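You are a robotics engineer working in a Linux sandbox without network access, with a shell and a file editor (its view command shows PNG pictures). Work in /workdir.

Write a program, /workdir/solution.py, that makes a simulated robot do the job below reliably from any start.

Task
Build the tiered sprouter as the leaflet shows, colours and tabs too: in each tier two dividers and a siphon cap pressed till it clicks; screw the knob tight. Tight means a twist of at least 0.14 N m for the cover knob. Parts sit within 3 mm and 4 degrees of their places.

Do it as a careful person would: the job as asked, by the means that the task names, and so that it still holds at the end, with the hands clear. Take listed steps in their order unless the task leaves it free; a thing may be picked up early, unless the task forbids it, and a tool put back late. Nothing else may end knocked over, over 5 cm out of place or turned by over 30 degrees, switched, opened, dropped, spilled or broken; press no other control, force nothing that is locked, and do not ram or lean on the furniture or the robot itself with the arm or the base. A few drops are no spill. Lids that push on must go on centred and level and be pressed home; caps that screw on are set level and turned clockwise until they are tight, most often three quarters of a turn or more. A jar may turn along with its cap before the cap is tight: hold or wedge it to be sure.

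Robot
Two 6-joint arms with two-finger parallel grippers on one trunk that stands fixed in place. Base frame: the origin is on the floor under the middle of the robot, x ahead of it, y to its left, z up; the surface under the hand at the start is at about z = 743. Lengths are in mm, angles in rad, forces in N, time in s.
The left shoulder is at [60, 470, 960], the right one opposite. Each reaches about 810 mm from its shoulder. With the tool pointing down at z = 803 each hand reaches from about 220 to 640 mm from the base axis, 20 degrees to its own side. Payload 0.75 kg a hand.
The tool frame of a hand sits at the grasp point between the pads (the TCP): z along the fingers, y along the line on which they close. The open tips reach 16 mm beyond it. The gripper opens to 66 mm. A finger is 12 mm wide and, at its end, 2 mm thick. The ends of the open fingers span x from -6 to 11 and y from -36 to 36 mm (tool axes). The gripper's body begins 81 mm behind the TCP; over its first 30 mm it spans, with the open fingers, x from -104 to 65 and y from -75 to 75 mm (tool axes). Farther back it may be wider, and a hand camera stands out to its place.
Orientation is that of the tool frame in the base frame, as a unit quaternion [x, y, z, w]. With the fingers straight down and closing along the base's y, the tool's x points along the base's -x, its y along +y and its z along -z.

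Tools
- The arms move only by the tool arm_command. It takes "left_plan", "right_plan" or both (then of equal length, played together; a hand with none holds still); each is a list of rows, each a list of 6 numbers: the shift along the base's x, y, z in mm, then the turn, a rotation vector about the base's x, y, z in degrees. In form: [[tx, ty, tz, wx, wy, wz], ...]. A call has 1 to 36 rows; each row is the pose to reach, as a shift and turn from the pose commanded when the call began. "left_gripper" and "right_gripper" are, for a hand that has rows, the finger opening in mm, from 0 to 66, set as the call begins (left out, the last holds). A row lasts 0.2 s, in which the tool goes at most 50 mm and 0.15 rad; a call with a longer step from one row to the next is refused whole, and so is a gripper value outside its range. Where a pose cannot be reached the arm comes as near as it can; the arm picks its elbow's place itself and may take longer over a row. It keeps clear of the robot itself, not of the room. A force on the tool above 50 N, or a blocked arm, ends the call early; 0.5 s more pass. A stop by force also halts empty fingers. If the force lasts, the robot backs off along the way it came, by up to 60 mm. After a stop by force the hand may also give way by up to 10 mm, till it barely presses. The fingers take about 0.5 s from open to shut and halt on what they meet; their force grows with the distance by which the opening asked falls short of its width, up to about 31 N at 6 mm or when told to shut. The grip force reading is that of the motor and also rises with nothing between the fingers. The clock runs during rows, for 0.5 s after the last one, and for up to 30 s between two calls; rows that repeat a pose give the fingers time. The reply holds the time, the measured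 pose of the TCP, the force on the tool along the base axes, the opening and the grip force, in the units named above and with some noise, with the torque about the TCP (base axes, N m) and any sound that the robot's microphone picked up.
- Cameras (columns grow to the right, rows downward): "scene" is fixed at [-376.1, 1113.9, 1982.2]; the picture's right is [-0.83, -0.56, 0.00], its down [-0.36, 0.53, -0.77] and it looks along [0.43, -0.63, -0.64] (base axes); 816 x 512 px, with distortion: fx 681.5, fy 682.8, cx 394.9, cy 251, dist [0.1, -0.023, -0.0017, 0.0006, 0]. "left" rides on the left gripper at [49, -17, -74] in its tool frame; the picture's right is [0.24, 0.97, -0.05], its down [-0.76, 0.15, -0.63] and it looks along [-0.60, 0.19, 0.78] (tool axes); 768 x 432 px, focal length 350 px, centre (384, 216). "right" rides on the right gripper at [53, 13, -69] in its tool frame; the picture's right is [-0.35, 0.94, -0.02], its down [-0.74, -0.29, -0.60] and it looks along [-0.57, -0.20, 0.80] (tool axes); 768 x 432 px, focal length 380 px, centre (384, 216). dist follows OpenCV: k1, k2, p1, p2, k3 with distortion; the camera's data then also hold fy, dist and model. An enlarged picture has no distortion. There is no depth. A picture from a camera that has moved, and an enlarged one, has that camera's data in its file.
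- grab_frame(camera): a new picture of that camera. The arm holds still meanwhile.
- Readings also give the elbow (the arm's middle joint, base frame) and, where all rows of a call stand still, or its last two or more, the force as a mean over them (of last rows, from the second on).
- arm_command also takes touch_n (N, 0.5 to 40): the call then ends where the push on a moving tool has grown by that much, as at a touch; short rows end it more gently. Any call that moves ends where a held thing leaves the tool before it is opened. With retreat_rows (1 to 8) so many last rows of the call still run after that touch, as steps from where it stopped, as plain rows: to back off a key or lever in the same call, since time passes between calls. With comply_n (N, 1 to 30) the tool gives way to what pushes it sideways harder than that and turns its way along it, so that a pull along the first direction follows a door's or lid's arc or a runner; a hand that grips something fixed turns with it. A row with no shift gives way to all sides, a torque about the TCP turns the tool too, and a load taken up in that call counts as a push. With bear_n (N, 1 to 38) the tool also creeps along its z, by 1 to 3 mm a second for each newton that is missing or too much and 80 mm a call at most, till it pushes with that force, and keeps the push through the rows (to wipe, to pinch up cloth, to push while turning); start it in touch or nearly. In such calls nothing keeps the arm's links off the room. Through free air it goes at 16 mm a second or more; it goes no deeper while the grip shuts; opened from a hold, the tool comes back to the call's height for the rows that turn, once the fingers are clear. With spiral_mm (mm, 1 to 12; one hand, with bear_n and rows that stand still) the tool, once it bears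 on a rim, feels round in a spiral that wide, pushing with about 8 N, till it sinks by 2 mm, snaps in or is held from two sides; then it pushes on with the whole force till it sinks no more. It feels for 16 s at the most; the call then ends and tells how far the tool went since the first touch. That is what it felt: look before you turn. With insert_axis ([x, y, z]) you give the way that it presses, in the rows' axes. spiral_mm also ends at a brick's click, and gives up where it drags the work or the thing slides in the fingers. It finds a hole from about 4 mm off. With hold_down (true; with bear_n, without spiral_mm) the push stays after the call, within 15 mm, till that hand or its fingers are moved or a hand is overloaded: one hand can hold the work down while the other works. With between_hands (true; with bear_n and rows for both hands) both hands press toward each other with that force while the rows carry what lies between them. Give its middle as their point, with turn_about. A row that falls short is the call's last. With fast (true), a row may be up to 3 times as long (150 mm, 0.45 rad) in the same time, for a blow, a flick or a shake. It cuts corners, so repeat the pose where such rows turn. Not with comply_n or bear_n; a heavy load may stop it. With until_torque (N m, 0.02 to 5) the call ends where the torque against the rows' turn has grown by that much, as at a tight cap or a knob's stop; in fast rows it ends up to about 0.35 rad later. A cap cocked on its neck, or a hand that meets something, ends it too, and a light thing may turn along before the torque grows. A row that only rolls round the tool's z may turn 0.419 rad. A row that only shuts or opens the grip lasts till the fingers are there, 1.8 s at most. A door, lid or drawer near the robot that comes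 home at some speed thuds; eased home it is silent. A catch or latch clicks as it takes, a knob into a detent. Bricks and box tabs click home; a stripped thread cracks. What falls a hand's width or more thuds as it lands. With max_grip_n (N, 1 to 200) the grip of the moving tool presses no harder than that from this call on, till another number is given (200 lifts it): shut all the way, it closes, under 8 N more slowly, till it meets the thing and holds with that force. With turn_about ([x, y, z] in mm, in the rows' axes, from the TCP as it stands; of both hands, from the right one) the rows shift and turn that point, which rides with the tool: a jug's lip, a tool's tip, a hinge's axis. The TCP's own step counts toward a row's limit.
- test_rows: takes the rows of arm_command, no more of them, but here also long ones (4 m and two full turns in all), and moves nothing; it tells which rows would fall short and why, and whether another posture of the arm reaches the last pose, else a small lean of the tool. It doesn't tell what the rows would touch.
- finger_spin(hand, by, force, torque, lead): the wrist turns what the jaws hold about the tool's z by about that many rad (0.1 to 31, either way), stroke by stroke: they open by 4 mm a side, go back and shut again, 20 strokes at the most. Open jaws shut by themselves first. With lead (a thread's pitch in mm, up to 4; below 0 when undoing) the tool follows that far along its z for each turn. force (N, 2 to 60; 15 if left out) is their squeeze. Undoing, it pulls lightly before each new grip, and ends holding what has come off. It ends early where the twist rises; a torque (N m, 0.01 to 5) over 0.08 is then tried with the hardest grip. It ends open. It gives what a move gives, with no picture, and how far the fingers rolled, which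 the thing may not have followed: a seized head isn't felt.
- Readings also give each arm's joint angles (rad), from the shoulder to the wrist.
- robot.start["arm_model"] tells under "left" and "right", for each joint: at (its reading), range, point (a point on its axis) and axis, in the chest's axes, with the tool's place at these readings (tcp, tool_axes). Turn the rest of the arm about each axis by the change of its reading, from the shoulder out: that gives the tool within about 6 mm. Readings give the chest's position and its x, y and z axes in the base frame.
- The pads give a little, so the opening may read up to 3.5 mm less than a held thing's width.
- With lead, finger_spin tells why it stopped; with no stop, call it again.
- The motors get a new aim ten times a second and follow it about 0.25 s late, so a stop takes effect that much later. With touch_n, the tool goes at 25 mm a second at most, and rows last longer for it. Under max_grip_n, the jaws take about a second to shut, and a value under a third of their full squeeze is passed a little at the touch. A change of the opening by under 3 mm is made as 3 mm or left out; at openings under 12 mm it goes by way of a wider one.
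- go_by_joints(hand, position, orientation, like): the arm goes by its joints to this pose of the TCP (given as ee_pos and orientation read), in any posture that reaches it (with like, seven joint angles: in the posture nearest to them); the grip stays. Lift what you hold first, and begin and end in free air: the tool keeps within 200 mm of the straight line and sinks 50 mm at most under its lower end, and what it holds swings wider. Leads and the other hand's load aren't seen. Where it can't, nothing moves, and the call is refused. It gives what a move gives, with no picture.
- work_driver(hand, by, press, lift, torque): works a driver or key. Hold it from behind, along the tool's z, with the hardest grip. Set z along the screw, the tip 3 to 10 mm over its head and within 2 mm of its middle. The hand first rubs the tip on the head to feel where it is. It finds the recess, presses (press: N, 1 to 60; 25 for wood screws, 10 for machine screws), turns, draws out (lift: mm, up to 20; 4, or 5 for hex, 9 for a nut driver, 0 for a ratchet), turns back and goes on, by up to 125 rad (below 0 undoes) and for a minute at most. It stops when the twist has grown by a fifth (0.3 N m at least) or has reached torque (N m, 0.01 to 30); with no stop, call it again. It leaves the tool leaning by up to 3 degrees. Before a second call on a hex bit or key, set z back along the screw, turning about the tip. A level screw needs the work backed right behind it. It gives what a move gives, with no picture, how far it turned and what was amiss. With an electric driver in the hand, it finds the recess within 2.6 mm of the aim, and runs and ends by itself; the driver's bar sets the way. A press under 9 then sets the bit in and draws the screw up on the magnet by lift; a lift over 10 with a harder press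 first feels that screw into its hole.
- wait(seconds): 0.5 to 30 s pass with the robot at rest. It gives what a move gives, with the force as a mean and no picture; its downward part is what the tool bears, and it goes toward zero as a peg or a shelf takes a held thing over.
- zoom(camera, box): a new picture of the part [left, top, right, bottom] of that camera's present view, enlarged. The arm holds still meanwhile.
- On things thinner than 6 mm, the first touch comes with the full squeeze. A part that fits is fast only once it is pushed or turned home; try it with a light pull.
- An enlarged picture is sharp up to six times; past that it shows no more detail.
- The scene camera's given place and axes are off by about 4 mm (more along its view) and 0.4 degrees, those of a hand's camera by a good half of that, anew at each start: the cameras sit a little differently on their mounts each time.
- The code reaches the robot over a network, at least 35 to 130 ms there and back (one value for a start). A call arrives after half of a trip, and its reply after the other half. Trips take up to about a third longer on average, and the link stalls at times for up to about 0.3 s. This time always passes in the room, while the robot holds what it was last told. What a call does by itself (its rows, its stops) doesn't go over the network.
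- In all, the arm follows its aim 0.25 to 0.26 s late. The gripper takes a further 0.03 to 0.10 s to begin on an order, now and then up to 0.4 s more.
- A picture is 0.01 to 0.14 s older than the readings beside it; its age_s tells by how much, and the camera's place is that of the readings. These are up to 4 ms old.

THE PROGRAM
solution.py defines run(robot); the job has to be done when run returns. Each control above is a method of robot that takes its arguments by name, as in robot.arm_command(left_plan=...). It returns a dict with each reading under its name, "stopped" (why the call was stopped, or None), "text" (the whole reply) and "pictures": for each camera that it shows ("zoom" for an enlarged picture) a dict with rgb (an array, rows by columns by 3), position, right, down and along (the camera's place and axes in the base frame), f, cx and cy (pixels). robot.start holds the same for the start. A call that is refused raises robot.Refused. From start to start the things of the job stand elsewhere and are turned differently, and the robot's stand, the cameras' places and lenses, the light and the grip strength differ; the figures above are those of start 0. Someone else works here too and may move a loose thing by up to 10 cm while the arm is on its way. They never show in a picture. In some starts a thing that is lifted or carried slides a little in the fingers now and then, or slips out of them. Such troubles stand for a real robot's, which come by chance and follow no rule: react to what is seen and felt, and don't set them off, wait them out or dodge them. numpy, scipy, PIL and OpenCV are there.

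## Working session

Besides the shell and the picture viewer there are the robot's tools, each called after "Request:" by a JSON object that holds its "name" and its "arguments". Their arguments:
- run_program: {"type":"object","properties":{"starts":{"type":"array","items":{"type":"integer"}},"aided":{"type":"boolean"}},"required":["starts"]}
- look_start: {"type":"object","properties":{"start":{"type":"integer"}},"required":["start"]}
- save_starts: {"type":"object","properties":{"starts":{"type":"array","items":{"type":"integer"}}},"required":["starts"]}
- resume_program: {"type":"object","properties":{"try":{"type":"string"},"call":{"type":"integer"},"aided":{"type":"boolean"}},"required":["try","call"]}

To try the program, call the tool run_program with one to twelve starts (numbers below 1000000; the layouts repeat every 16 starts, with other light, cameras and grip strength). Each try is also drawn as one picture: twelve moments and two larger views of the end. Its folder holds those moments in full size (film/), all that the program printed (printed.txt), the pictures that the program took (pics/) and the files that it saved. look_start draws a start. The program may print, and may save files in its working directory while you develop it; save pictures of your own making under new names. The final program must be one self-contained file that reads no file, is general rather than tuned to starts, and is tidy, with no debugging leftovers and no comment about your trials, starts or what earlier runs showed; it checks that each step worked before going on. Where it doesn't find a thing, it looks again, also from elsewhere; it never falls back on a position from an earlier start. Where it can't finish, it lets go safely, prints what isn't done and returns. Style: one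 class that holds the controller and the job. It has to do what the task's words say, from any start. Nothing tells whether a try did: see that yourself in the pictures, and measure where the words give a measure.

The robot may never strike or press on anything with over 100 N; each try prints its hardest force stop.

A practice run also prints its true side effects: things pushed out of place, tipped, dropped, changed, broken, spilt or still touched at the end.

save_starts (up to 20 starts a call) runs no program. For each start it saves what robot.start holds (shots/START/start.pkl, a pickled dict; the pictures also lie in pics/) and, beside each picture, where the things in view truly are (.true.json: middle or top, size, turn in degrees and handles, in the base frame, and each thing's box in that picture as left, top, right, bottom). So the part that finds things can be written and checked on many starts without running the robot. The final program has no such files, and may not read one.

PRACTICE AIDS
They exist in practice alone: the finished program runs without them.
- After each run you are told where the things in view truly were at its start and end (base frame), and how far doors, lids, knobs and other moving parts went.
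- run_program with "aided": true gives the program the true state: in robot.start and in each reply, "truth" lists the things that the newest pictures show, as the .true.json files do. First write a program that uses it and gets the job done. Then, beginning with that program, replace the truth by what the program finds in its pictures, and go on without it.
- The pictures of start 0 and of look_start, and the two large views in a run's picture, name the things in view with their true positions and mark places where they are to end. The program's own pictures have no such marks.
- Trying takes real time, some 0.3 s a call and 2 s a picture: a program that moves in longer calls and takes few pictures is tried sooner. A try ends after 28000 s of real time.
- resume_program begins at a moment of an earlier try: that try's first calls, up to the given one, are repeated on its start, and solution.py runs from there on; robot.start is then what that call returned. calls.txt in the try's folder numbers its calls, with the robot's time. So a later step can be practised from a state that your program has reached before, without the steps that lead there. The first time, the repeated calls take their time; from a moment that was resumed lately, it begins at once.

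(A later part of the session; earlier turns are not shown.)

```bash
cd /workdir; cat dev/p4*.py dev/p6*.py
```

```text
    # ------------------------------------------------------------ finding the parts

    def begin(self):
        """Takes both hands to a known commanded pose over their own sides."""
        for arm in self.arms:
            pose = shift(*arm.shoulder) @ turn(Z, -.5 * np.sign(arm.shoulder[Y])) @ shift(290, 0, 45) @ DOWN
            self.go_by_joints(arm, joints_for(arm.shoulder, pose)[0])

    def nearest_arm(self, point):
        return self.left if point[Y] > 0 else self.right

    @staticmethod
    def outward(arm, point):
        return np.arctan2(point[Y] - arm.shoulder[Y], point[X] - arm.shoulder[X])

    def get_bearings(self, view, things):
        """Corrects the camera's place by those of the things that are known and in view."""
        shares = {thing.name: self.sight(view, thing).share for thing in self.known(things)}
        found = []
        for thing in sorted(self.known(things), key=lambda t: (t.tone == 'white') * .3 - shares[t.name]):
            if shares[thing.name] > .5:
                if self.track(thing, [view], least=.72) or (not found and self.relocate(thing, view)):
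                    found.append(thing)
                    if thing is not self.cover and not thing.fitted:
                        self.check_mark(thing, view)
        return found

    def scan(self, arm, wanted=()):
        """Takes a wide picture, gets its bearings from the known things in it, and looks for the wanted ones."""
        view = self.look(arm)
        if self.doubt > 1:
            self.album.append(view)
            for finger in arm.fingers.values():
                self.track(finger, [view])
        self.study(view, wanted)

    def study(self, view, wanted):
        self.get_bearings(view, self.large)
        self.discover(view, wanted)
        if self.doubt == 1:
            self.map_ground(view)

    def search(self, things, places):
        """Looks over the table, place by place, till the things are known."""
        for place in places:
            if len(self.known(things)) == len(things):
                return True
            arm = self.nearest_arm(place)
            if self.view_from(arm, (*place, self.level(self.board)), 330, 68):
                self.scan(arm, things)
        return len(self.known(things)) == len(things)

    def check_mark(self, thing, view):
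        """Adds the view's vote on which way round the base or a tier is, by where its label or its tab is or is not."""
        against = np.zeros(2)
        for side, placing in enumerate(self.placing(thing) @ BOTH_WAYS):
            mark, wall = apply(placing, LABEL if thing is self.base else TAB), apply(placing, BESIDE_LABEL)
            seen, spread = self.in_sight(view, mark), np.linalg.eigvalsh(np.cov(project(view, mark)[0].T)).min()
            if thing is not self.base:
                against[side] = (spread > 7) * np.mean(seen * (1 - toned(view, mark, thing.tone)))
            elif spread > 35 and min(seen.mean(), self.in_sight(view, wall).mean()) > .8:
                red, green, _ = np.log(np.median(colours_at(view, mark) + 3, 0) / np.median(colours_at(view, wall) + 3, 0))
                against[[side, 1 - side]] += ramp(2 * green - 3 * red, .7, np.array([.4, 1]))
        if against.max() > .7 and against.min() < .45:
            thing.votes += against[1] - against[0]
            if thing.votes < 0:
                thing.home, thing.votes = thing.home @ BOTH_WAYS[1], -thing.votes
            thing.checked = thing.votes > 1.2

    def right_end_shown(self, view, pose):
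        """Whether the view shows the knob's green top or its brass hub, as it should at this pose."""
        facing = unit(view.pose[:3, 3] - pose[:3, 3]) @ pose[:3, Z]
        end = apply(self.placing(self.knob, pose), circle(6, KNOB.height * (facing > 0)))
        return abs(facing) < .5 or (toned(view, end, 'dark green').mean() > .3) == (facing > 0)

    def check_stance(self, thing, view):
        """Settles how a round thing lies, if one way explains a close view clearly better than all others."""
        near = self.middle(thing)
        poses = [pose for stance in thing.model.stances[:2] for pose in self.spot(view, thing, stance, near, 22)[:1]]
        poses += [pose @ self.sized(thing.model.stances[2]) for pose in poses]
        if thing is self.knob:
            poses = [pose for pose in poses if self.right_end_shown(view, pose)]
        results = self.try_poses(thing, view, poses, least=.5)
        rivals = [result.score for result in results if result.pose[:3, Z] @ results[0].pose[:3, Z] < .9]
        thing.checked = bool(results) and results[0].score > max([.7, *rivals]) + .05
        return bool(results)

    def inspect(self, thing):
        """Looks at a thing from several sides till it is clear which way round it is."""
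        point = self.middle(thing)
        arm, is_round = self.nearest_arm(point), thing.model.twins is None
        axis = self.pose(thing)[:3, Y]
        bearing = np.arctan2(axis[Y], axis[X]) + np.array([0, pi]) if thing is self.base else self.outward(arm, point)
        for swing in (0, .25, -.25, .6) if thing is self.base else (0, .9, -.9, 1.8):
            if self.view_from(arm, point, 170 if is_round else 270, 45 if thing is self.base else 62, bearing + swing):
                view = self.look(arm, [thing], 20)
                if is_round:
                    self.check_stance(thing, view)
                elif self.track(thing, [view]):
                    self.check_mark(thing, view)
            if thing.checked:
                return True
        return False

    def survey(self):
        """Finds all parts. Views of the large ones from several sides tell the parts' size and the arms' errors."""
        self.doubt = 4
        self.search(self.large, MIDDLE_PLACES + LEFT_PLACES + RIGHT_PLACES)
        for arm in self.arms:
            self.park(self.other(arm))
            for thing in self.known(self.large):
                point = self.middle(thing)
                if thing is self.base or self.nearest_arm(point) is arm:
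                    for swing, distance in ((-.9, 300), (.9, 250)):
                        if self.view_from(arm, point, distance, 60, self.outward(arm, point) + swing):
                            self.scan(arm, self.large)
            if self.view_from(arm, (330, 0, self.level(self.table)), 330, 65):
                self.scan(arm)
        latest = self.reply
        for self.doubt in (2, 1):
            for view in self.album:
                self.read(view.reply)
                self.study(view, ())
        self.read(latest)
        for arm in self.arms:
            arm.gains = arm.gains * colour_gains([view.rgb for view in self.album if view.arm is arm])
        self.album.clear()
        self.search(self.dividers, RIGHT_PLACES + MIDDLE_PLACES + LEFT_PLACES)
        self.search([*self.caps, self.knob], LEFT_PLACES + MIDDLE_PLACES + RIGHT_PLACES)

    def find(self, thing):
        """Looks for a thing that isn't known, first where it was last, and makes sure which way round it is."""
        if not thing.known and thing.missed < 2:
            near = self.middle(thing)[:2]
            places = sorted(MIDDLE_PLACES + LEFT_PLACES + RIGHT_PLACES, key=lambda place: norm(place - near))
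            thing.missed += not self.search([thing], [near] * thing.disturbed + places)
        return thing.known and (thing.checked or thing.model in (COVER, DIVIDER) or self.inspect(thing))

    def lose(self, thing):
        """The thing isn't where it was thought to be."""
        self.put(thing, self.table, self.pose(thing), (1, 1, 1, 0, 0, 0))
        thing.known, thing.checked, thing.votes, thing.disturbed = False, False, 0., True

    # ------------------------------------------------------------ the job

    def place_base(self):
        """Moves the base, if need be, to where both hands can work on it."""
        for _ in range(5):
            if not self.find(self.base):
                continue
            sites, costs = self.sites()
            if self.site_cost(self.pose(self.base)[None])[0] < costs[0] + .5:
                return
            move = self.plan(self.base, sites, costs)
            if not move or (self.pick(move) and self.set_down(move, move.goal)):
                return
        raise RuntimeError('the base was not found')

    def gauge_base(self):
        """Lets each camera see the base from two sides, so that both arms agree on its place."""
        point = self.middle(self.base)
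        for arm in sorted(self.arms, key=lambda arm: norm(self.pose(arm)[:3, 3] - point)):
            self.make_way(arm, shift(*point) @ DOWN)
            for swing in (-.7, .7):
                if self.view_from(arm, point, 240, 55, self.outward(arm, point) + swing):
                    self.track(self.base, [self.look(arm, [self.base])], least=.7)

    def plan_restaging(self, thing):
        """A way to move a thing to a handy spot: upright if it can be, else lying so that it can be stood up next."""
        arm, is_round = self.nearest_arm(self.middle(thing)), thing.model.twins is None
        spots, costs = self.free_spots(thing, arm)
        spots, costs = product(spots, turn(Z, around(12))), np.repeat(costs, 12)
        leans = radians([(0, 0), (-8, 0), (8, 0), (-16, 0), (16, 0), (-90, -90), (90, 90), (-105, -90), (105, 90)])
        goals, rests = (product(spots, turn(Y, angles if is_round else 0.)) for angles in leans.T)
        for poses in (goals, rests):
            poses[:, Z, 3] += poses[:, Z, 3] - apply(self.placing(thing, poses), thing.model.corners)[..., Z].min(1)
        room = self.room_round(apply(self.placing(thing, rests), thing.model.corners), thing).min(1)
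        costs = np.repeat(costs, len(goals) // len(spots)) + 15 * (lean(goals) - lean(rests)) ** 2 + 30 * ramp(room, 20, 0)
        if is_round:
            lying = rests[lean(rests) > 1]
            raising = product(shift(*self.middle(thing, lying).T) @ turn(Z, np.arctan2(lying[:, Y, Z], lying[:, X, Z])),
                              turn(Y, radians(41)), BOTH_WAYS, DOWN @ shift(z=4) @ shift(*-TIP))
            raising = self.effort(arm, raising) + self.crowding(arm, raising, thing.model.gape, thing)
            costs[lean(rests) > 1] += 6 + raising.reshape(-1, 2).min(1)
        move = self.plan(thing, goals, costs, 50)
        if move:
            move.rest = rests[abs(goals - move.goal).sum((1, 2)).argmin()]
        return move

    def restage(self, things):
        """Moves the easiest of the things, none of which can be fitted from where it lies, to a better place."""
        move = min(filter(None, map(self.plan_restaging, things)), key=lambda move: move.cost, default=None)
        if things and not move:
            raise RuntimeError(f'the {things[0].name} cannot be reached')
        if move and self.pick(move):
            self.set_down(move, move.rest)

    def choose(self, found, support, place):
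        """The best way to bring one of the things to the place, or None."""
        moves = []
        for thing in found:
            if lean(self.pose(thing)) < .3:
                is_round = thing.model.twins is None
                goals = self.pose(support) @ self.sized(place) @ (turn(Z, around(24)) if is_round else thing.model.twins)
                watcher = self.other(self.nearest_arm(self.middle(thing)))
                hiding = (unit(goals[:, :2, 3] - watcher.shoulder[:2]) * goals[:, :2, Y]).sum(1) ** 2
                moves.append(self.plan(thing, goals, hiding * is_round))
        return min(filter(None, moves), key=lambda move: move.cost, default=None)

    def at_hand(self, choices, support):
        """The loose ones among the choices whose poses are sure; just that one, if one is already on the support."""
        loose = [thing for thing in choices if not thing.fitted]
        for thing in loose:
            if thing.disturbed or not self.known(loose):
                self.find(thing)
        return [thing for thing in loose if thing.parent is support] or list(filter(self.find, self.known(loose)))

    def add(self, choices, support, place):
        """Fits one of the choices at a place on the support."""
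        for _ in range(12):
            found = self.at_hand(choices, support)
            move = self.choose(found, support, place)
            if not move:
                self.restage(found)
                continue
            move.support, move.place = support, inv(self.pose(support)) @ move.goal
            self.stand_by(move)
            if move.thing.parent is support:
                self.find_stack(move)
            if self.pick(move) and self.seat(move):
                move.thing.fitted = True
                return
        raise RuntimeError(f'the {choices[0].model.name} could not be fitted')

    def steps(self):
        support, place = self.base, shift(z=36)
        for tier in self.tiers:
            yield [tier], support, place
            yield self.dividers, tier, shift(-SLOT_X, 0, 8)
            yield self.dividers, tier, shift(SLOT_X, 0, 8)
            yield self.caps, tier, shift(STEM_X, 0, 10)
            support, place = tier, shift(z=34) @ turn(Z, pi)
        yield [self.cover], support, place
        yield [self.knob], self.cover, shift(z=21)

    def withdraw(self):
        """Puts back whatever is still held, and takes both hands away."""
        for arm in self.arms:
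            if arm.held:
                arm.move.goal = arm.move.origin
                with suppress(RuntimeError, self.robot.Refused):
                    self.set_down(arm.move, arm.move.origin)
        for arm in self.arms:
            with suppress(self.robot.Refused):
                self.park(arm)

    def build(self):
        try:
            self.begin()
            self.survey()
            self.place_base()
            self.gauge_base()
            self.base.fitted = True
            for step in self.steps():
                self.add(*step)
            print('The sprouter is built and its knob is tight.')
        except (RuntimeError, self.robot.Refused) as trouble:
            missing = [thing.name for thing in self.parts if not thing.fitted]
            print(f'Stopped: {trouble}. Not fitted: {", ".join(missing)}.')
        self.withdraw()


def run(robot):
    Builder(robot).build()
```

```bash
cd /workdir; cat dev/p1.py
```

```text
"""Builds the tiered sprouter.

Wire models of the parts are fitted to the hand cameras' pictures. One Kalman filter holds the parts' poses, their
common size and the errors of both arms and cameras. One hand sets each part in while the other one watches from the
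side. Lengths are in mm, angles in rad; poses are 4 x 4 matrices, and a part's origin is the middle of its underside.
"""
from contextlib import suppress
from types import SimpleNamespace as Record

import cv2
import numpy as np
from numpy import pi, radians
from numpy.linalg import inv, norm
from scipy.spatial import ConvexHull
from scipy.spatial.transform import Rotation

X, Y, Z = 0, 1, 2


# ---------------------------------------------------------------- geometry

def turn(axis, angle):
    """Rotations about a coordinate axis, one for each angle."""
    pose = np.zeros(np.shape(angle) + (4, 4))
    i, j = (axis + 1) % 3, (axis + 2) % 3
    pose[..., axis, axis] = pose[..., 3, 3] = 1
    pose[..., i, i] = pose[..., j, j] = np.cos(angle)
    pose[..., j, i] = np.sin(angle)
    pose[..., i, j] = -pose[..., j, i]
    return pose


def shift(x=0., y=0., z=0.):
    """Translations, one for each set of coordinates."""
    pose = np.zeros(np.broadcast(x, y, z).shape + (4, 4)) + np.eye(4)
    pose[..., X, 3], pose[..., Y, 3], pose[..., Z, 3] = x, y, z
    return pose


def rigid(axes, position):
    u, _, vt = np.linalg.svd(axes)
    pose = shift(*position)
    pose[:3, :3] = u @ vt
    return pose


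def product(*factors):
    """All products of one pose from each factor."""
    poses = np.eye(4)[None]
    for factor in factors:
        poses = (poses[:, None] @ np.reshape(factor, (-1, 4, 4))).reshape(-1, 4, 4)
    return poses


def nudged(pose, change):
    """The pose shifted by change[:3] and turned about its own origin by change[3:]."""
    moved = pose.copy()
    moved[:3, 3] += change[:3]
    moved[:3, :3] = cv2.Rodrigues(np.array(change[3:], float))[0] @ pose[:3, :3]
    return moved


def change_between(start, end):
    return np.r_[end[:3, 3] - start[:3, 3], Rotation.from_matrix(end[:3, :3] @ start[:3, :3].T).as_rotvec()]


def apply(pose, points):
    points = np.asarray(points, float)
    offset = pose[..., None, :3, 3] if points.ndim > 1 else pose[..., :3, 3]
    return points @ np.swapaxes(pose[..., :3, :3], -1, -2) + offset


def unit(vectors):
    return vectors / np.maximum(norm(vectors, axis=-1, keepdims=True), 1e-9)


def ramp(value, zero, one):
    return np.clip((value - zero) / (one - zero), 0, 1)


def around(count):
    return np.arange(count) * 2 * pi / count


def lean(pose):
    """Angle between a pose's z axis and the upward direction."""
    return np.arccos(np.clip(pose[..., Z, Z], -1, 1))


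def twists(axes, points):
    """Columns (velocity at the room's origin, spin) of unit turns about the given axes through the given points."""
    return np.vstack([np.cross(points, axes).T, axes.T])


def at_point(columns, point):
    """The same twists as columns (velocity at the point, spin)."""
    return np.vstack([columns[:3] + np.cross(columns[3:].T, point).T, columns[3:]])


# ---------------------------------------------------------------- arms

SHOULDERS = {'left': np.array([60., 470., 960.]), 'right': np.array([60., -470., 960.])}
SENSES = {'left': np.array([-1, 1, 1, -1, 1, -1]), 'right': np.ones(6)}
UPPER_ARM, FOREARM, HAND = np.hypot(300, 59.55), 300., 199.7
CROOK = np.arctan2(59.55, 300)
STRETCH = 598.
JOINT_AXES = (Z, Y, Y, X, Y, X)
LOWEST_JOINTS = np.array([-2., -1.6, .2, -1.7, .3, -2.95])
HIGHEST_JOINTS = np.array([2., 1.19, 3.05, 1.7, 2.13, 2.95])
STIFFNESS = 1e3 * np.array([140, 190, 235, 65, 115, 10])
OPEN = 66.
TIP = np.array([3.4, 0., 16.])
DOWN = turn(Y, pi)
BULK = np.array([[0, y, -94, 22] for y in (-60, -30, 0, 30, 60)] + [[0, 0, -135, 36], [0, 0, -190, 42], [-78, 0, -130, 36]])


def links(shoulder, joints):
    """Frames of the six joints and, last, of the tool."""
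    q = np.moveaxis(joints, -1, 0)
    frames = [shift(*shoulder) @ turn(Z, q[0])]
    for step in (turn(Y, q[1] + CROOK), shift(z=UPPER_ARM) @ turn(Y, q[2] - CROOK - pi / 2),
                 shift(FOREARM) @ turn(X, q[3]), turn(Y, q[4]), turn(X, q[5]), turn(Y, pi / 2) @ shift(z=HAND)):
        frames.append(frames[-1] @ step)
    return frames


def joint_twists(frames):
    return twists(np.array([frame[:3, axis] for frame, axis in zip(frames, JOINT_AXES)]),
                  np.array([frame[:3, 3] for frame in frames[:6]]))


def tool_slopes(frames):
    """How each joint shifts and turns the tool."""
    return at_point(joint_twists(frames), frames[-1][:3, 3])


def levers(frames):
    """How far the hand's weight hangs out from each joint, as a share of the most."""
    hand = apply(frames[-1], (0, 0, -140))
    arms = [frame[..., X, axis] * (frame[..., Y, 3] - hand[..., Y]) - frame[..., Y, axis] * (frame[..., X, 3] - hand[..., X])
            for frame, axis in zip(frames, JOINT_AXES)]
    return np.stack(arms, -1) / (600, 600, 300, 60, 60, 60)


def resting_lags(shoulder, joints):
    """Where each joint comes to rest against its command, having moved up and having moved down."""
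    load = levers(links(shoulder, joints))
    return (1e-3 * ((-2.5, -8, -1.5, -2.5, -3.5, -3) + load * (0, 15, 0, 0, 0, 0)),
            1e-3 * ((2.5, 4, 8, 2.5, 4.5, 3) + load * (0, 48, 8, 0, 0, 0)))


def joints_for(shoulder, pose):
    """Joint angles for tool poses (as near as the arm's length allows), and the stretch that the poses ask for."""
    wrist = pose[..., :3, 3] - HAND * pose[..., :3, Z] - shoulder
    stretch = norm(wrist, axis=-1)
    span = np.clip(stretch, 20, STRETCH + 4)
    waist = np.arctan2(wrist[..., Y], wrist[..., X])
    slope = np.arctan2(norm(wrist[..., :2], axis=-1), wrist[..., Z])
    slope -= np.arccos((UPPER_ARM ** 2 + span ** 2 - FOREARM ** 2) / (2 * UPPER_ARM * span))
    bend = np.arccos((span ** 2 - UPPER_ARM ** 2 - FOREARM ** 2) / (2 * UPPER_ARM * FOREARM))
    rest = turn(Y, pi / 2 - slope - bend) @ turn(Z, -waist) @ pose @ turn(Y, -pi / 2)
    return np.stack([waist, slope - CROOK, bend + CROOK, np.arctan2(rest[..., 1, 0], -rest[..., 2, 0]),
                     np.arccos(np.clip(rest[..., 0, 0], -1, 1)), np.arctan2(rest[..., 0, 1], rest[..., 0, 2])],
                    -1), stretch


def finger_section(depth, side):
    """Corners of a finger's cross-section at some depth from its tip, with the pad at y = 0."""
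    wide = min(depth, 56)
    return [[x, side * y, TIP[Z] - depth] for x in (-1.6 - .4 * wide, 8.5 + .28 * wide)
            for y in (.08 * depth, 2.1 + .44 * wide)]


def hand_spheres(opening, camera):
    """Middles (in the tool frame) and radii of spheres that cover the fingers, the gripper's body and its cameras."""
    spheres = [*BULK, [*apply(camera, (0, 0, -9)), 15]]
    for side in (-1, 1):
        for depth in (0, 4, 8, 13, 19, 26, 34, 44, 56, 70):
            corners = np.array(finger_section(depth, side)) + (0, side * opening / 2, 0)
            spheres += [[*point, 0] for point in (*corners, (corners[1] + corners[3]) / 2)]
    return np.array(spheres)


# ---------------------------------------------------------------- the parts, at their nominal size

def rounded(half_x, half_y, radius, z, x=0.):
    """Outline of a rectangle with round corners, anticlockwise from above."""
    return np.array([[x + sx * (half_x - radius) + radius * np.cos(a), sy * (half_y - radius) + radius * np.sin(a), z]
                     for k, (sx, sy) in enumerate([(1, 1), (-1, 1), (-1, -1), (1, -1)])
                     for a in np.linspace(0, pi / 2, 5) + k * pi / 2])


def circle(radius, z, x=0., count=40):
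    return np.c_[x + radius * np.cos(around(count)), radius * np.sin(around(count)), np.full(count, z)]


def lathe(*profile, x=0., count=40):
    return np.vstack([circle(radius, z, x, count) for radius, z in profile])


def slab(half_x, half_y, radius, low, high, bevel, x=0.):
    """Corner points of a block with round corners and bevelled edges."""
    steps = [(bevel * (1 - np.cos(a)), bevel * (1 - np.sin(a))) for a in radians([0, 30, 60, 90])]
    return np.vstack([rounded(half_x - inset, half_y - inset, max(radius - inset, .01), z, x)
                      for inset, rise in steps for z in (low + rise, high - rise)])


def block(xs, ys, zs):
    return np.array([[x, y, z] for x in xs for y in ys for z in zs], float)


def tray(half_x, half_y, wall, low, floor, high):
    """Floor and four walls as blocks."""
    xs, ys = (3.5 - half_x, half_x - 3.5), (3.5 - half_y, half_y - 3.5)
    return ([block((1.8 - half_x, half_x - 1.8), (1.8 - half_y, half_y - 1.8), (low, floor))]
            + [block(xs, (side * half_y, side * (half_y - wall)), (low, high)) for side in (-1, 1)]
            + [block((side * half_x, side * (half_x - wall)), ys, (low, high)) for side in (-1, 1)])


def outline(points, tone=None, sure=True):
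    """The silhouette of a convex body. Edges that are not sure may be missing in a good picture."""
    return Record(points=points, closed=True, convex=True, tone=tone, sure=sure)


def border(points, tone=None, sure=True, closed=True):
    """A line on a surface, with the tone (the part's own if left out) on its left-hand side."""
    return Record(points=np.array(points, float), closed=closed, convex=False, tone=tone, sure=sure)


def shape(name, edges, solids, margin=-.5, ridges=None, **traits):
    """A model: edges to look for, and convex solids that hide things (grown by the margin) and stand in the way."""
    faces = [np.unique(ConvexHull(points).equations.round(5), axis=0) for points in solids]
    corners = np.vstack(solids)
    return Record(name=name, edges=edges, solids=solids, margin=margin, ridges=ridges, corners=corners,
                  planes=np.vstack(faces), hull=np.unique(ConvexHull(corners).equations.round(5), axis=0),
                  starts=np.cumsum([0] + [len(planes) for planes in faces[:-1]]), height=corners[:, Z].max(),
                  radius=norm(corners - (0, 0, corners[:, Z].max() / 2), axis=1).max(), **traits)


def pinches(places, tilts):
    """Poses of the fingertips with their lowest point at the places, closing along their y and tilted about it."""
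    tilts = radians(tilts)
    return product(places, shift(z=5 * abs(np.sin(tilts))) @ turn(Y, tilts), DOWN)


def finger(side):
    line = np.array([[15.5, 17.1, -19], [8.2, 2.2, 16.2], [8.7, 0, 16], [-1.5, 0, 16], [-13.8, 3.3, -19]]) * (1, side, 1)
    body = np.vstack([finger_section(depth, side) for depth in (0, 56, 75)])
    return shape(f'finger {side}', [border(line[::side], closed=False)], [body], margin=1.5)


def gripper_body(camera):
    spheres = [sphere for sphere in hand_spheres(0, camera) if sphere[3]]
    return shape('gripper', [], [sphere[:3] + block(*[(-sphere[3], sphere[3])] * 3) for sphere in spheres])


BOTH_WAYS = turn(Z, [0, pi])
UPRIGHT = np.eye(4)
TILTS = (-32, -24, -16, -8, 0, 8, 16, 24, 32)
STEM_X, SLOT_X = 50.1, 24.
LABEL = block(np.linspace(-23, 23, 9), (-59.6,), np.linspace(11, 29, 5))
BESIDE_LABEL = block((-46, -40, -34, 34, 40, 46), (-58,), np.linspace(11, 29, 5))
TAB = block(np.linspace(80, 90, 4), np.linspace(-16, 16, 8), (35.5,))

BASE = shape(
    'base',
    [border(rounded(77.6, 57.6, 5.6, 41.6)), border(rounded(72.9, 52.9, 3, 41.6)[::-1], sure=False),
     outline(np.vstack([slab(77.3, 57.3, 6, 0, 20, 6), slab(78, 58, 6, 20, 42, 1.5)]), sure=False)],
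    tray(78, 58, 5, 4, 5, 42) + [block((-72, 72), (-52, 52), (0, 4))], ridges=tray(78, 58, 5, 42, 42, 42)[1:],
    stances=[UPRIGHT], twins=BOTH_WAYS, cell=2.5, yaws=around(90)[:45], gates=(), across=5.5, gape=26.,
    grips=pinches(product(BOTH_WAYS, [shift(0, 55.3, 19), shift(75.3, 0, 19) @ turn(Z, pi / 2)], BOTH_WAYS), TILTS))
TIER = shape(
    'tier',
    [outline(slab(75, 55, 6, 7.2, 40, 1)), outline(slab(71.3, 51.3, 4, 0, 7.4, 1)),
     outline(slab(9.8, 19.8, 1.5, 31, 35, 1.5, 83), sure=False), border(circle(2, 22, STEM_X)[::-1], sure=False),
     border(rounded(74.8, 54.8, 5.8, 39.6), 'light', False), border(rounded(72.7, 52.7, 3.7, 39.6)[::-1], 'light', False)],
    tray(75, 55, 2.4, 6, 8, 40) + [block((-71, 71), (-51, 51), (0, 8)), block((74, 93), (-20, 20), (31, 35))],
    stances=[UPRIGHT], twins=UPRIGHT[None], cell=3., yaws=around(72), gates=(6,), stirs=(3, 5), across=2.4,
    gape=22.,
    grips=pinches(product([shift(0, 53.8, 19), shift(0, -53.8, 19), shift(-73.8, 0, 19) @ turn(Z, pi / 2)], BOTH_WAYS),
                  TILTS))
COVER = shape(
    'cover',
    [outline(slab(75, 55, 6, 6, 10, .3)), border(rounded(74.9, 54.9, 6, 10), 'light'),
     border(rounded(75, 55, 6, 6), 'crease', False), outline(slab(71.3, 51.3, 4, 0, 7, .5), sure=False)]
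    + [border(rounded(1, 30, .01, 10, x)[::-1], sure=False) for x in (-56, -48, -40, 40, 48, 56)],
    [np.vstack([rounded(75, 55, 6, z) for z in (6, 10)]), block((-70, 70), (-50, 50), (0, 8)),
     lathe((11, 9), (11, 21), count=12), lathe((3.2, 20), (3.2, 31), count=8)],
    ridges=tray(75, 55, 5, 10, 10, 10)[1:],
    stances=[UPRIGHT], twins=BOTH_WAYS, cell=2.5, yaws=around(90)[:45], gates=(6,), stirs=(3, 5), across=22.,
    gape=42., grips=pinches(turn(Z, around(16)) @ shift(z=11.5), TILTS[1:-1]))
DIVIDER = shape(
    'divider',
    [border(rounded(2, 51.3, .01, 24)), outline(block((-2, 2), (-51.3, 51.3), (0, 24)), sure=False)],
    [block((-2, 2), (-51.3, 51.3), (0, 24))], ridges=[block((-2, 2), (-51.3, 51.3), (24,))],
    stances=[UPRIGHT], twins=BOTH_WAYS, cell=1.4, yaws=around(180)[:90], gates=(32, 18), stirs=(3, 4.5), across=4.,
    gape=17., grips=pinches(product(shift(0, (-16, 0, 16), 14), turn(Z, [-pi / 2, pi / 2])), TILTS))
CAP = shape(
    'cap',
    [outline(lathe((8, 0), (8, 17), (5, 20)), 'redder'), border(circle(4.3, 0), 'light'),
     border(circle(5, 20), 'crease'), border(circle(8, 17), 'crease')],
    [lathe((8, 0), (8, 17), (5, 20), count=12)],
    stances=[UPRIGHT, shift(-10, 0, 8) @ turn(Y, pi / 2), shift(z=20) @ DOWN], twins=None, cell=.8, yaws=around(24),
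    gates=(12,), stirs=(3, 5, 7), across=16., gape=30., grips=pinches(turn(Z, around(16)) @ shift(z=10), TILTS))
KNOB = shape(
    'knob',
    [outline(lathe((15, 4.7), (15, 15.8), (14.6, 17.4), (13.4, 18.6), (11.8, 19)))],
    [lathe((15, 4.7), (15, 17), (13, 19), count=12), lathe((9, 0), (9, 5), count=8)],
    stances=[UPRIGHT, shift(-10, 0, 15) @ turn(Y, pi / 2), shift(z=19) @ DOWN], twins=None, cell=1., yaws=around(24),
    gates=(10,), stirs=(), across=30., gape=48.,
    grips=pinches(turn(Z, around(16)) @ shift(z=6), TILTS) @ shift(TIP[X]))
FINGERS = {side: finger(side) for side in (-1, 1)}


def gap_to(model, points, filled=True):
    """How far points in the model's frame lie outside it (a lower bound; below zero inside), its hollows filled or not."""
    planes, starts = (model.hull, [0]) if filled else (model.planes, model.starts)
    return np.maximum.reduceat(points @ planes[:, :3].T + planes[:, 3], starts, axis=-1).min(-1)


def hidden_by(model, points, eye):
    """Which points the model's solids hide from the eye (or from an eye each); all in the model's frame."""
    normals, offsets = model.planes[:, :3], model.planes[:, 3] - model.margin
    near, far = points @ normals.T + offsets, eye @ normals.T + offsets
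    crossing = near / (near - far + 1e-12)
    enters = np.maximum.reduceat(np.where(near > 0, np.where(far > 0, 2, crossing), 0), model.starts, axis=1)
    leaves = np.minimum.reduceat(np.where((near <= 0) & (far > 0), crossing, 1), model.starts, axis=1)
    return (enters < leaves).any(1)


# ---------------------------------------------------------------- pictures

HUES = {'green': (105, 22, .3), 'yellow': (46, 12, .52), 'orange': (22, 11, .52), 'red': (-3, 15, .5),
        'dark green': (115, 50, .14), 'greenish': (108, 63, .14)}


def tone_measures(rgb, tone):
    """For each pixel: how surely it has the tone (0 to 1), and a value that drops where the tone ends."""
    hue, saturation, value = np.moveaxis(cv2.cvtColor(np.ascontiguousarray(rgb, 'f4'), cv2.COLOR_RGB2HSV), -1, 0)
    if tone == 'white':
        return ramp(saturation, .42, .26) * ramp(value, 25, 50), .6 * np.log(value + 20) - saturation
    if tone in ('light', 'crease'):
        return np.ones_like(value), np.log(value + 10)
    if tone in ('redder', 'ruddy'):
        redness = np.log((rgb[..., 0] + 4) / (rgb[..., 1] + 4))
        return ramp(redness + .4 * (tone == 'ruddy'), .25, .5), .7 * redness
    if tone in ('black', 'dark'):
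        return ramp(value / (1 if tone == 'black' else 2), 75, 50), -np.log(value + 10)
    middle, width, least = HUES[tone]
    off = abs((hue - middle + 180) % 360 - 180)
    return (ramp(off, width + 3, width - 3) * ramp(saturation, least - .08, least + .08) * ramp(value, 12, 30),
            saturation * value / (value + 10) * ramp(off, width + 14, width - 6))


def colour_gains(pictures):
    """Gains for red, green and blue that make the nearly grey parts of the pictures grey."""
    colours = np.vstack([np.asarray(rgb, 'f4')[::6, ::6].reshape(-1, 3) for rgb in pictures])
    colours, gains = colours[(colours.min(1) > 50) & (colours.max(1) < 240)], np.ones(3, 'f4')
    for _ in range(3):
        greys = colours[(colours * gains).min(1) > .8 * (colours * gains).max(1)]
        if len(greys) > 200:
            gains = np.median(greys.mean(1, keepdims=True) / greys, 0)
    return gains


def project(view, points):
    """Pixels and camera coordinates of points in the room."""
    local = apply(inv(view.pose), points)
    return view.centre + view.f * local[..., :2] / np.maximum(local[..., 2:], 1), local


def in_picture(view, pixels, margin=3):
    return ((pixels > margin) & (pixels < np.array(view.size) - 1 - margin)).all(-1)


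def colours_at(view, points):
    return cv2.remap(view.rgb, project(view, points)[0][None].astype('f4'), None, cv2.INTER_LINEAR)[0]


def toned(view, points, tone):
    """How surely the view shows the tone at each of the points in the room."""
    return tone_measures(colours_at(view, points)[None], tone)[0][0]


def edge_points(model, eye, focal, spacing):
    """Points along the model's edges, so many pixels apart as seen from the eye: places, directions, edge numbers."""
    segments, numbers = [], []
    for number, edge in enumerate(model.edges):
        points = edge.points
        if edge.convex:
            ahead = unit(np.clip(eye, points.min(0), points.max(0)) - eye)
            right = unit(np.cross(ahead, (.3, .5, .81)))
            local = (points - eye) @ np.array([right, np.cross(ahead, right), ahead]).T
            flat = 1000 * local[:, :2] / np.maximum(local[:, 2:], .1)
            points = points[cv2.convexHull(flat.astype('f4'), clockwise=True, returnPoints=False)[:, 0]]
        pairs = np.stack([points, np.roll(points, -1, 0)], 1)[:None if edge.closed else -1]
        segments.append(pairs)
        numbers += [number] * len(pairs)
    first, last = np.moveaxis(np.vstack(segments) - eye, 1, 0)
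    lengths = norm(unit(first) - unit(last), axis=1) * focal + 1e-9
    ends = np.cumsum(lengths)
    along = np.arange(spacing / 2, ends[-1], np.clip(ends[-1] / 120, 1.5, spacing))
    i = np.searchsorted(ends, along)
    share = 1 - (ends[i] - along) / lengths[i]
    near, far = share * norm(first[i], axis=1), (1 - share) * norm(last[i], axis=1)
    steps = last[i] - first[i]
    return eye + first[i] + steps * (near / (near + far))[:, None], unit(steps), np.array(numbers)[i]


def edge_evidence(rgb, pixels, normals, tones, reach):
    """Along each outward normal, pixel by pixel: how much it looks like the end of the tone, and where exactly."""
    steps = np.arange(-reach - 6, reach + 7)
    profile = 0
    for aside in (-1.6, 0, 1.6):
        grid = (pixels + aside * normals[:, ::-1] * (1, -1))[:, None] + normals[:, None] * steps[:, None]
        profile += cv2.remap(rgb, grid.astype('f4'), None, cv2.INTER_LINEAR, borderMode=cv2.BORDER_REPLICATE) / 3

    def at(values, offset):
        return values[:, 6 + offset:7 + offset + 2 * reach]

    slope = 2 * norm(np.gradient(profile, axis=1), axis=2)
    before, here, after = at(slope, -1), at(slope, 0), at(slope, 1)
    places = steps[6:-6] + np.clip((before - after) / (2 * np.minimum(before + after - 2 * here, -1e-3)), -.5, .5)
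    sure, level = np.zeros((2,) + slope.shape)
    for tone in set(tones):
        sure[tones == tone], level[tones == tone] = tone_measures(profile[tones == tone], tone)
    drop = sum(weight * (at(level, -k) - at(level, k)) for k, weight in enumerate((.25, .25, .2, .1, .1, .1), 1))
    drop[tones == 'crease'] = abs(drop[tones == 'crease'])
    drop = np.clip(drop / np.clip(.8 * drop.max(1, keepdims=True), .12, .45), 0, 1)
    peaks = (here >= before) & (here > after)
    return peaks * here ** 2 / (here ** 2 + 50) * np.maximum(at(sure, -4), at(sure, -2)) * drop ** 2, places


def best_slide(evidence, normals, reach):
    """The shift in the picture that brings most points of an outline onto edges."""
    width = 2 * (reach // 10) + 3
    spread = cv2.blur(cv2.dilate(evidence.astype('f4'), np.ones((1, width))), (width, 1))
    slides = np.mgrid[-reach:reach + 1:2, -reach:reach + 1:2].reshape(2, -1).T
    slides = slides[norm(slides, axis=1) <= reach]
    votes = spread[np.arange(len(normals)), np.rint(slides @ normals.T).astype(int) + reach].sum(1)
    return slides[np.argmax(votes * (1 - .2 * (slides ** 2).sum(1) / reach ** 2))]


def support(weights, normals):
    """The share of an outline that was found, weighing the direction in which least of it was found."""
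    if len(weights) < 8:
        return 0.
    facing = (normals @ np.array([np.cos(around(16)[:8]), np.sin(around(16)[:8])])) ** 4
    return (weights.mean() + ((weights @ facing + weights.mean()) / (facing.sum(0) + 1)).min()) / 2


def fill_hull(image, points, value):
    hull = cv2.convexHull(np.rint(np.clip(points, -4000, 4000) * 8).astype('i4'))
    cv2.fillConvexPoly(image, hull, value, shift=3)


def from_above(view, image, low, high, cell, z):
    """The image as it would lie on the level z between two corners (x, y): rows run along x, columns along y."""
    x, y = np.meshgrid(np.arange(low[X], high[X], cell), np.arange(low[Y], high[Y], cell), indexing='ij')
    pixels = project(view, np.dstack([x, y, np.full_like(x, z)]))[0]
    return cv2.remap(image.astype('f4'), np.clip(pixels, -9, 9999).astype('f4'), None, cv2.INTER_LINEAR)
```

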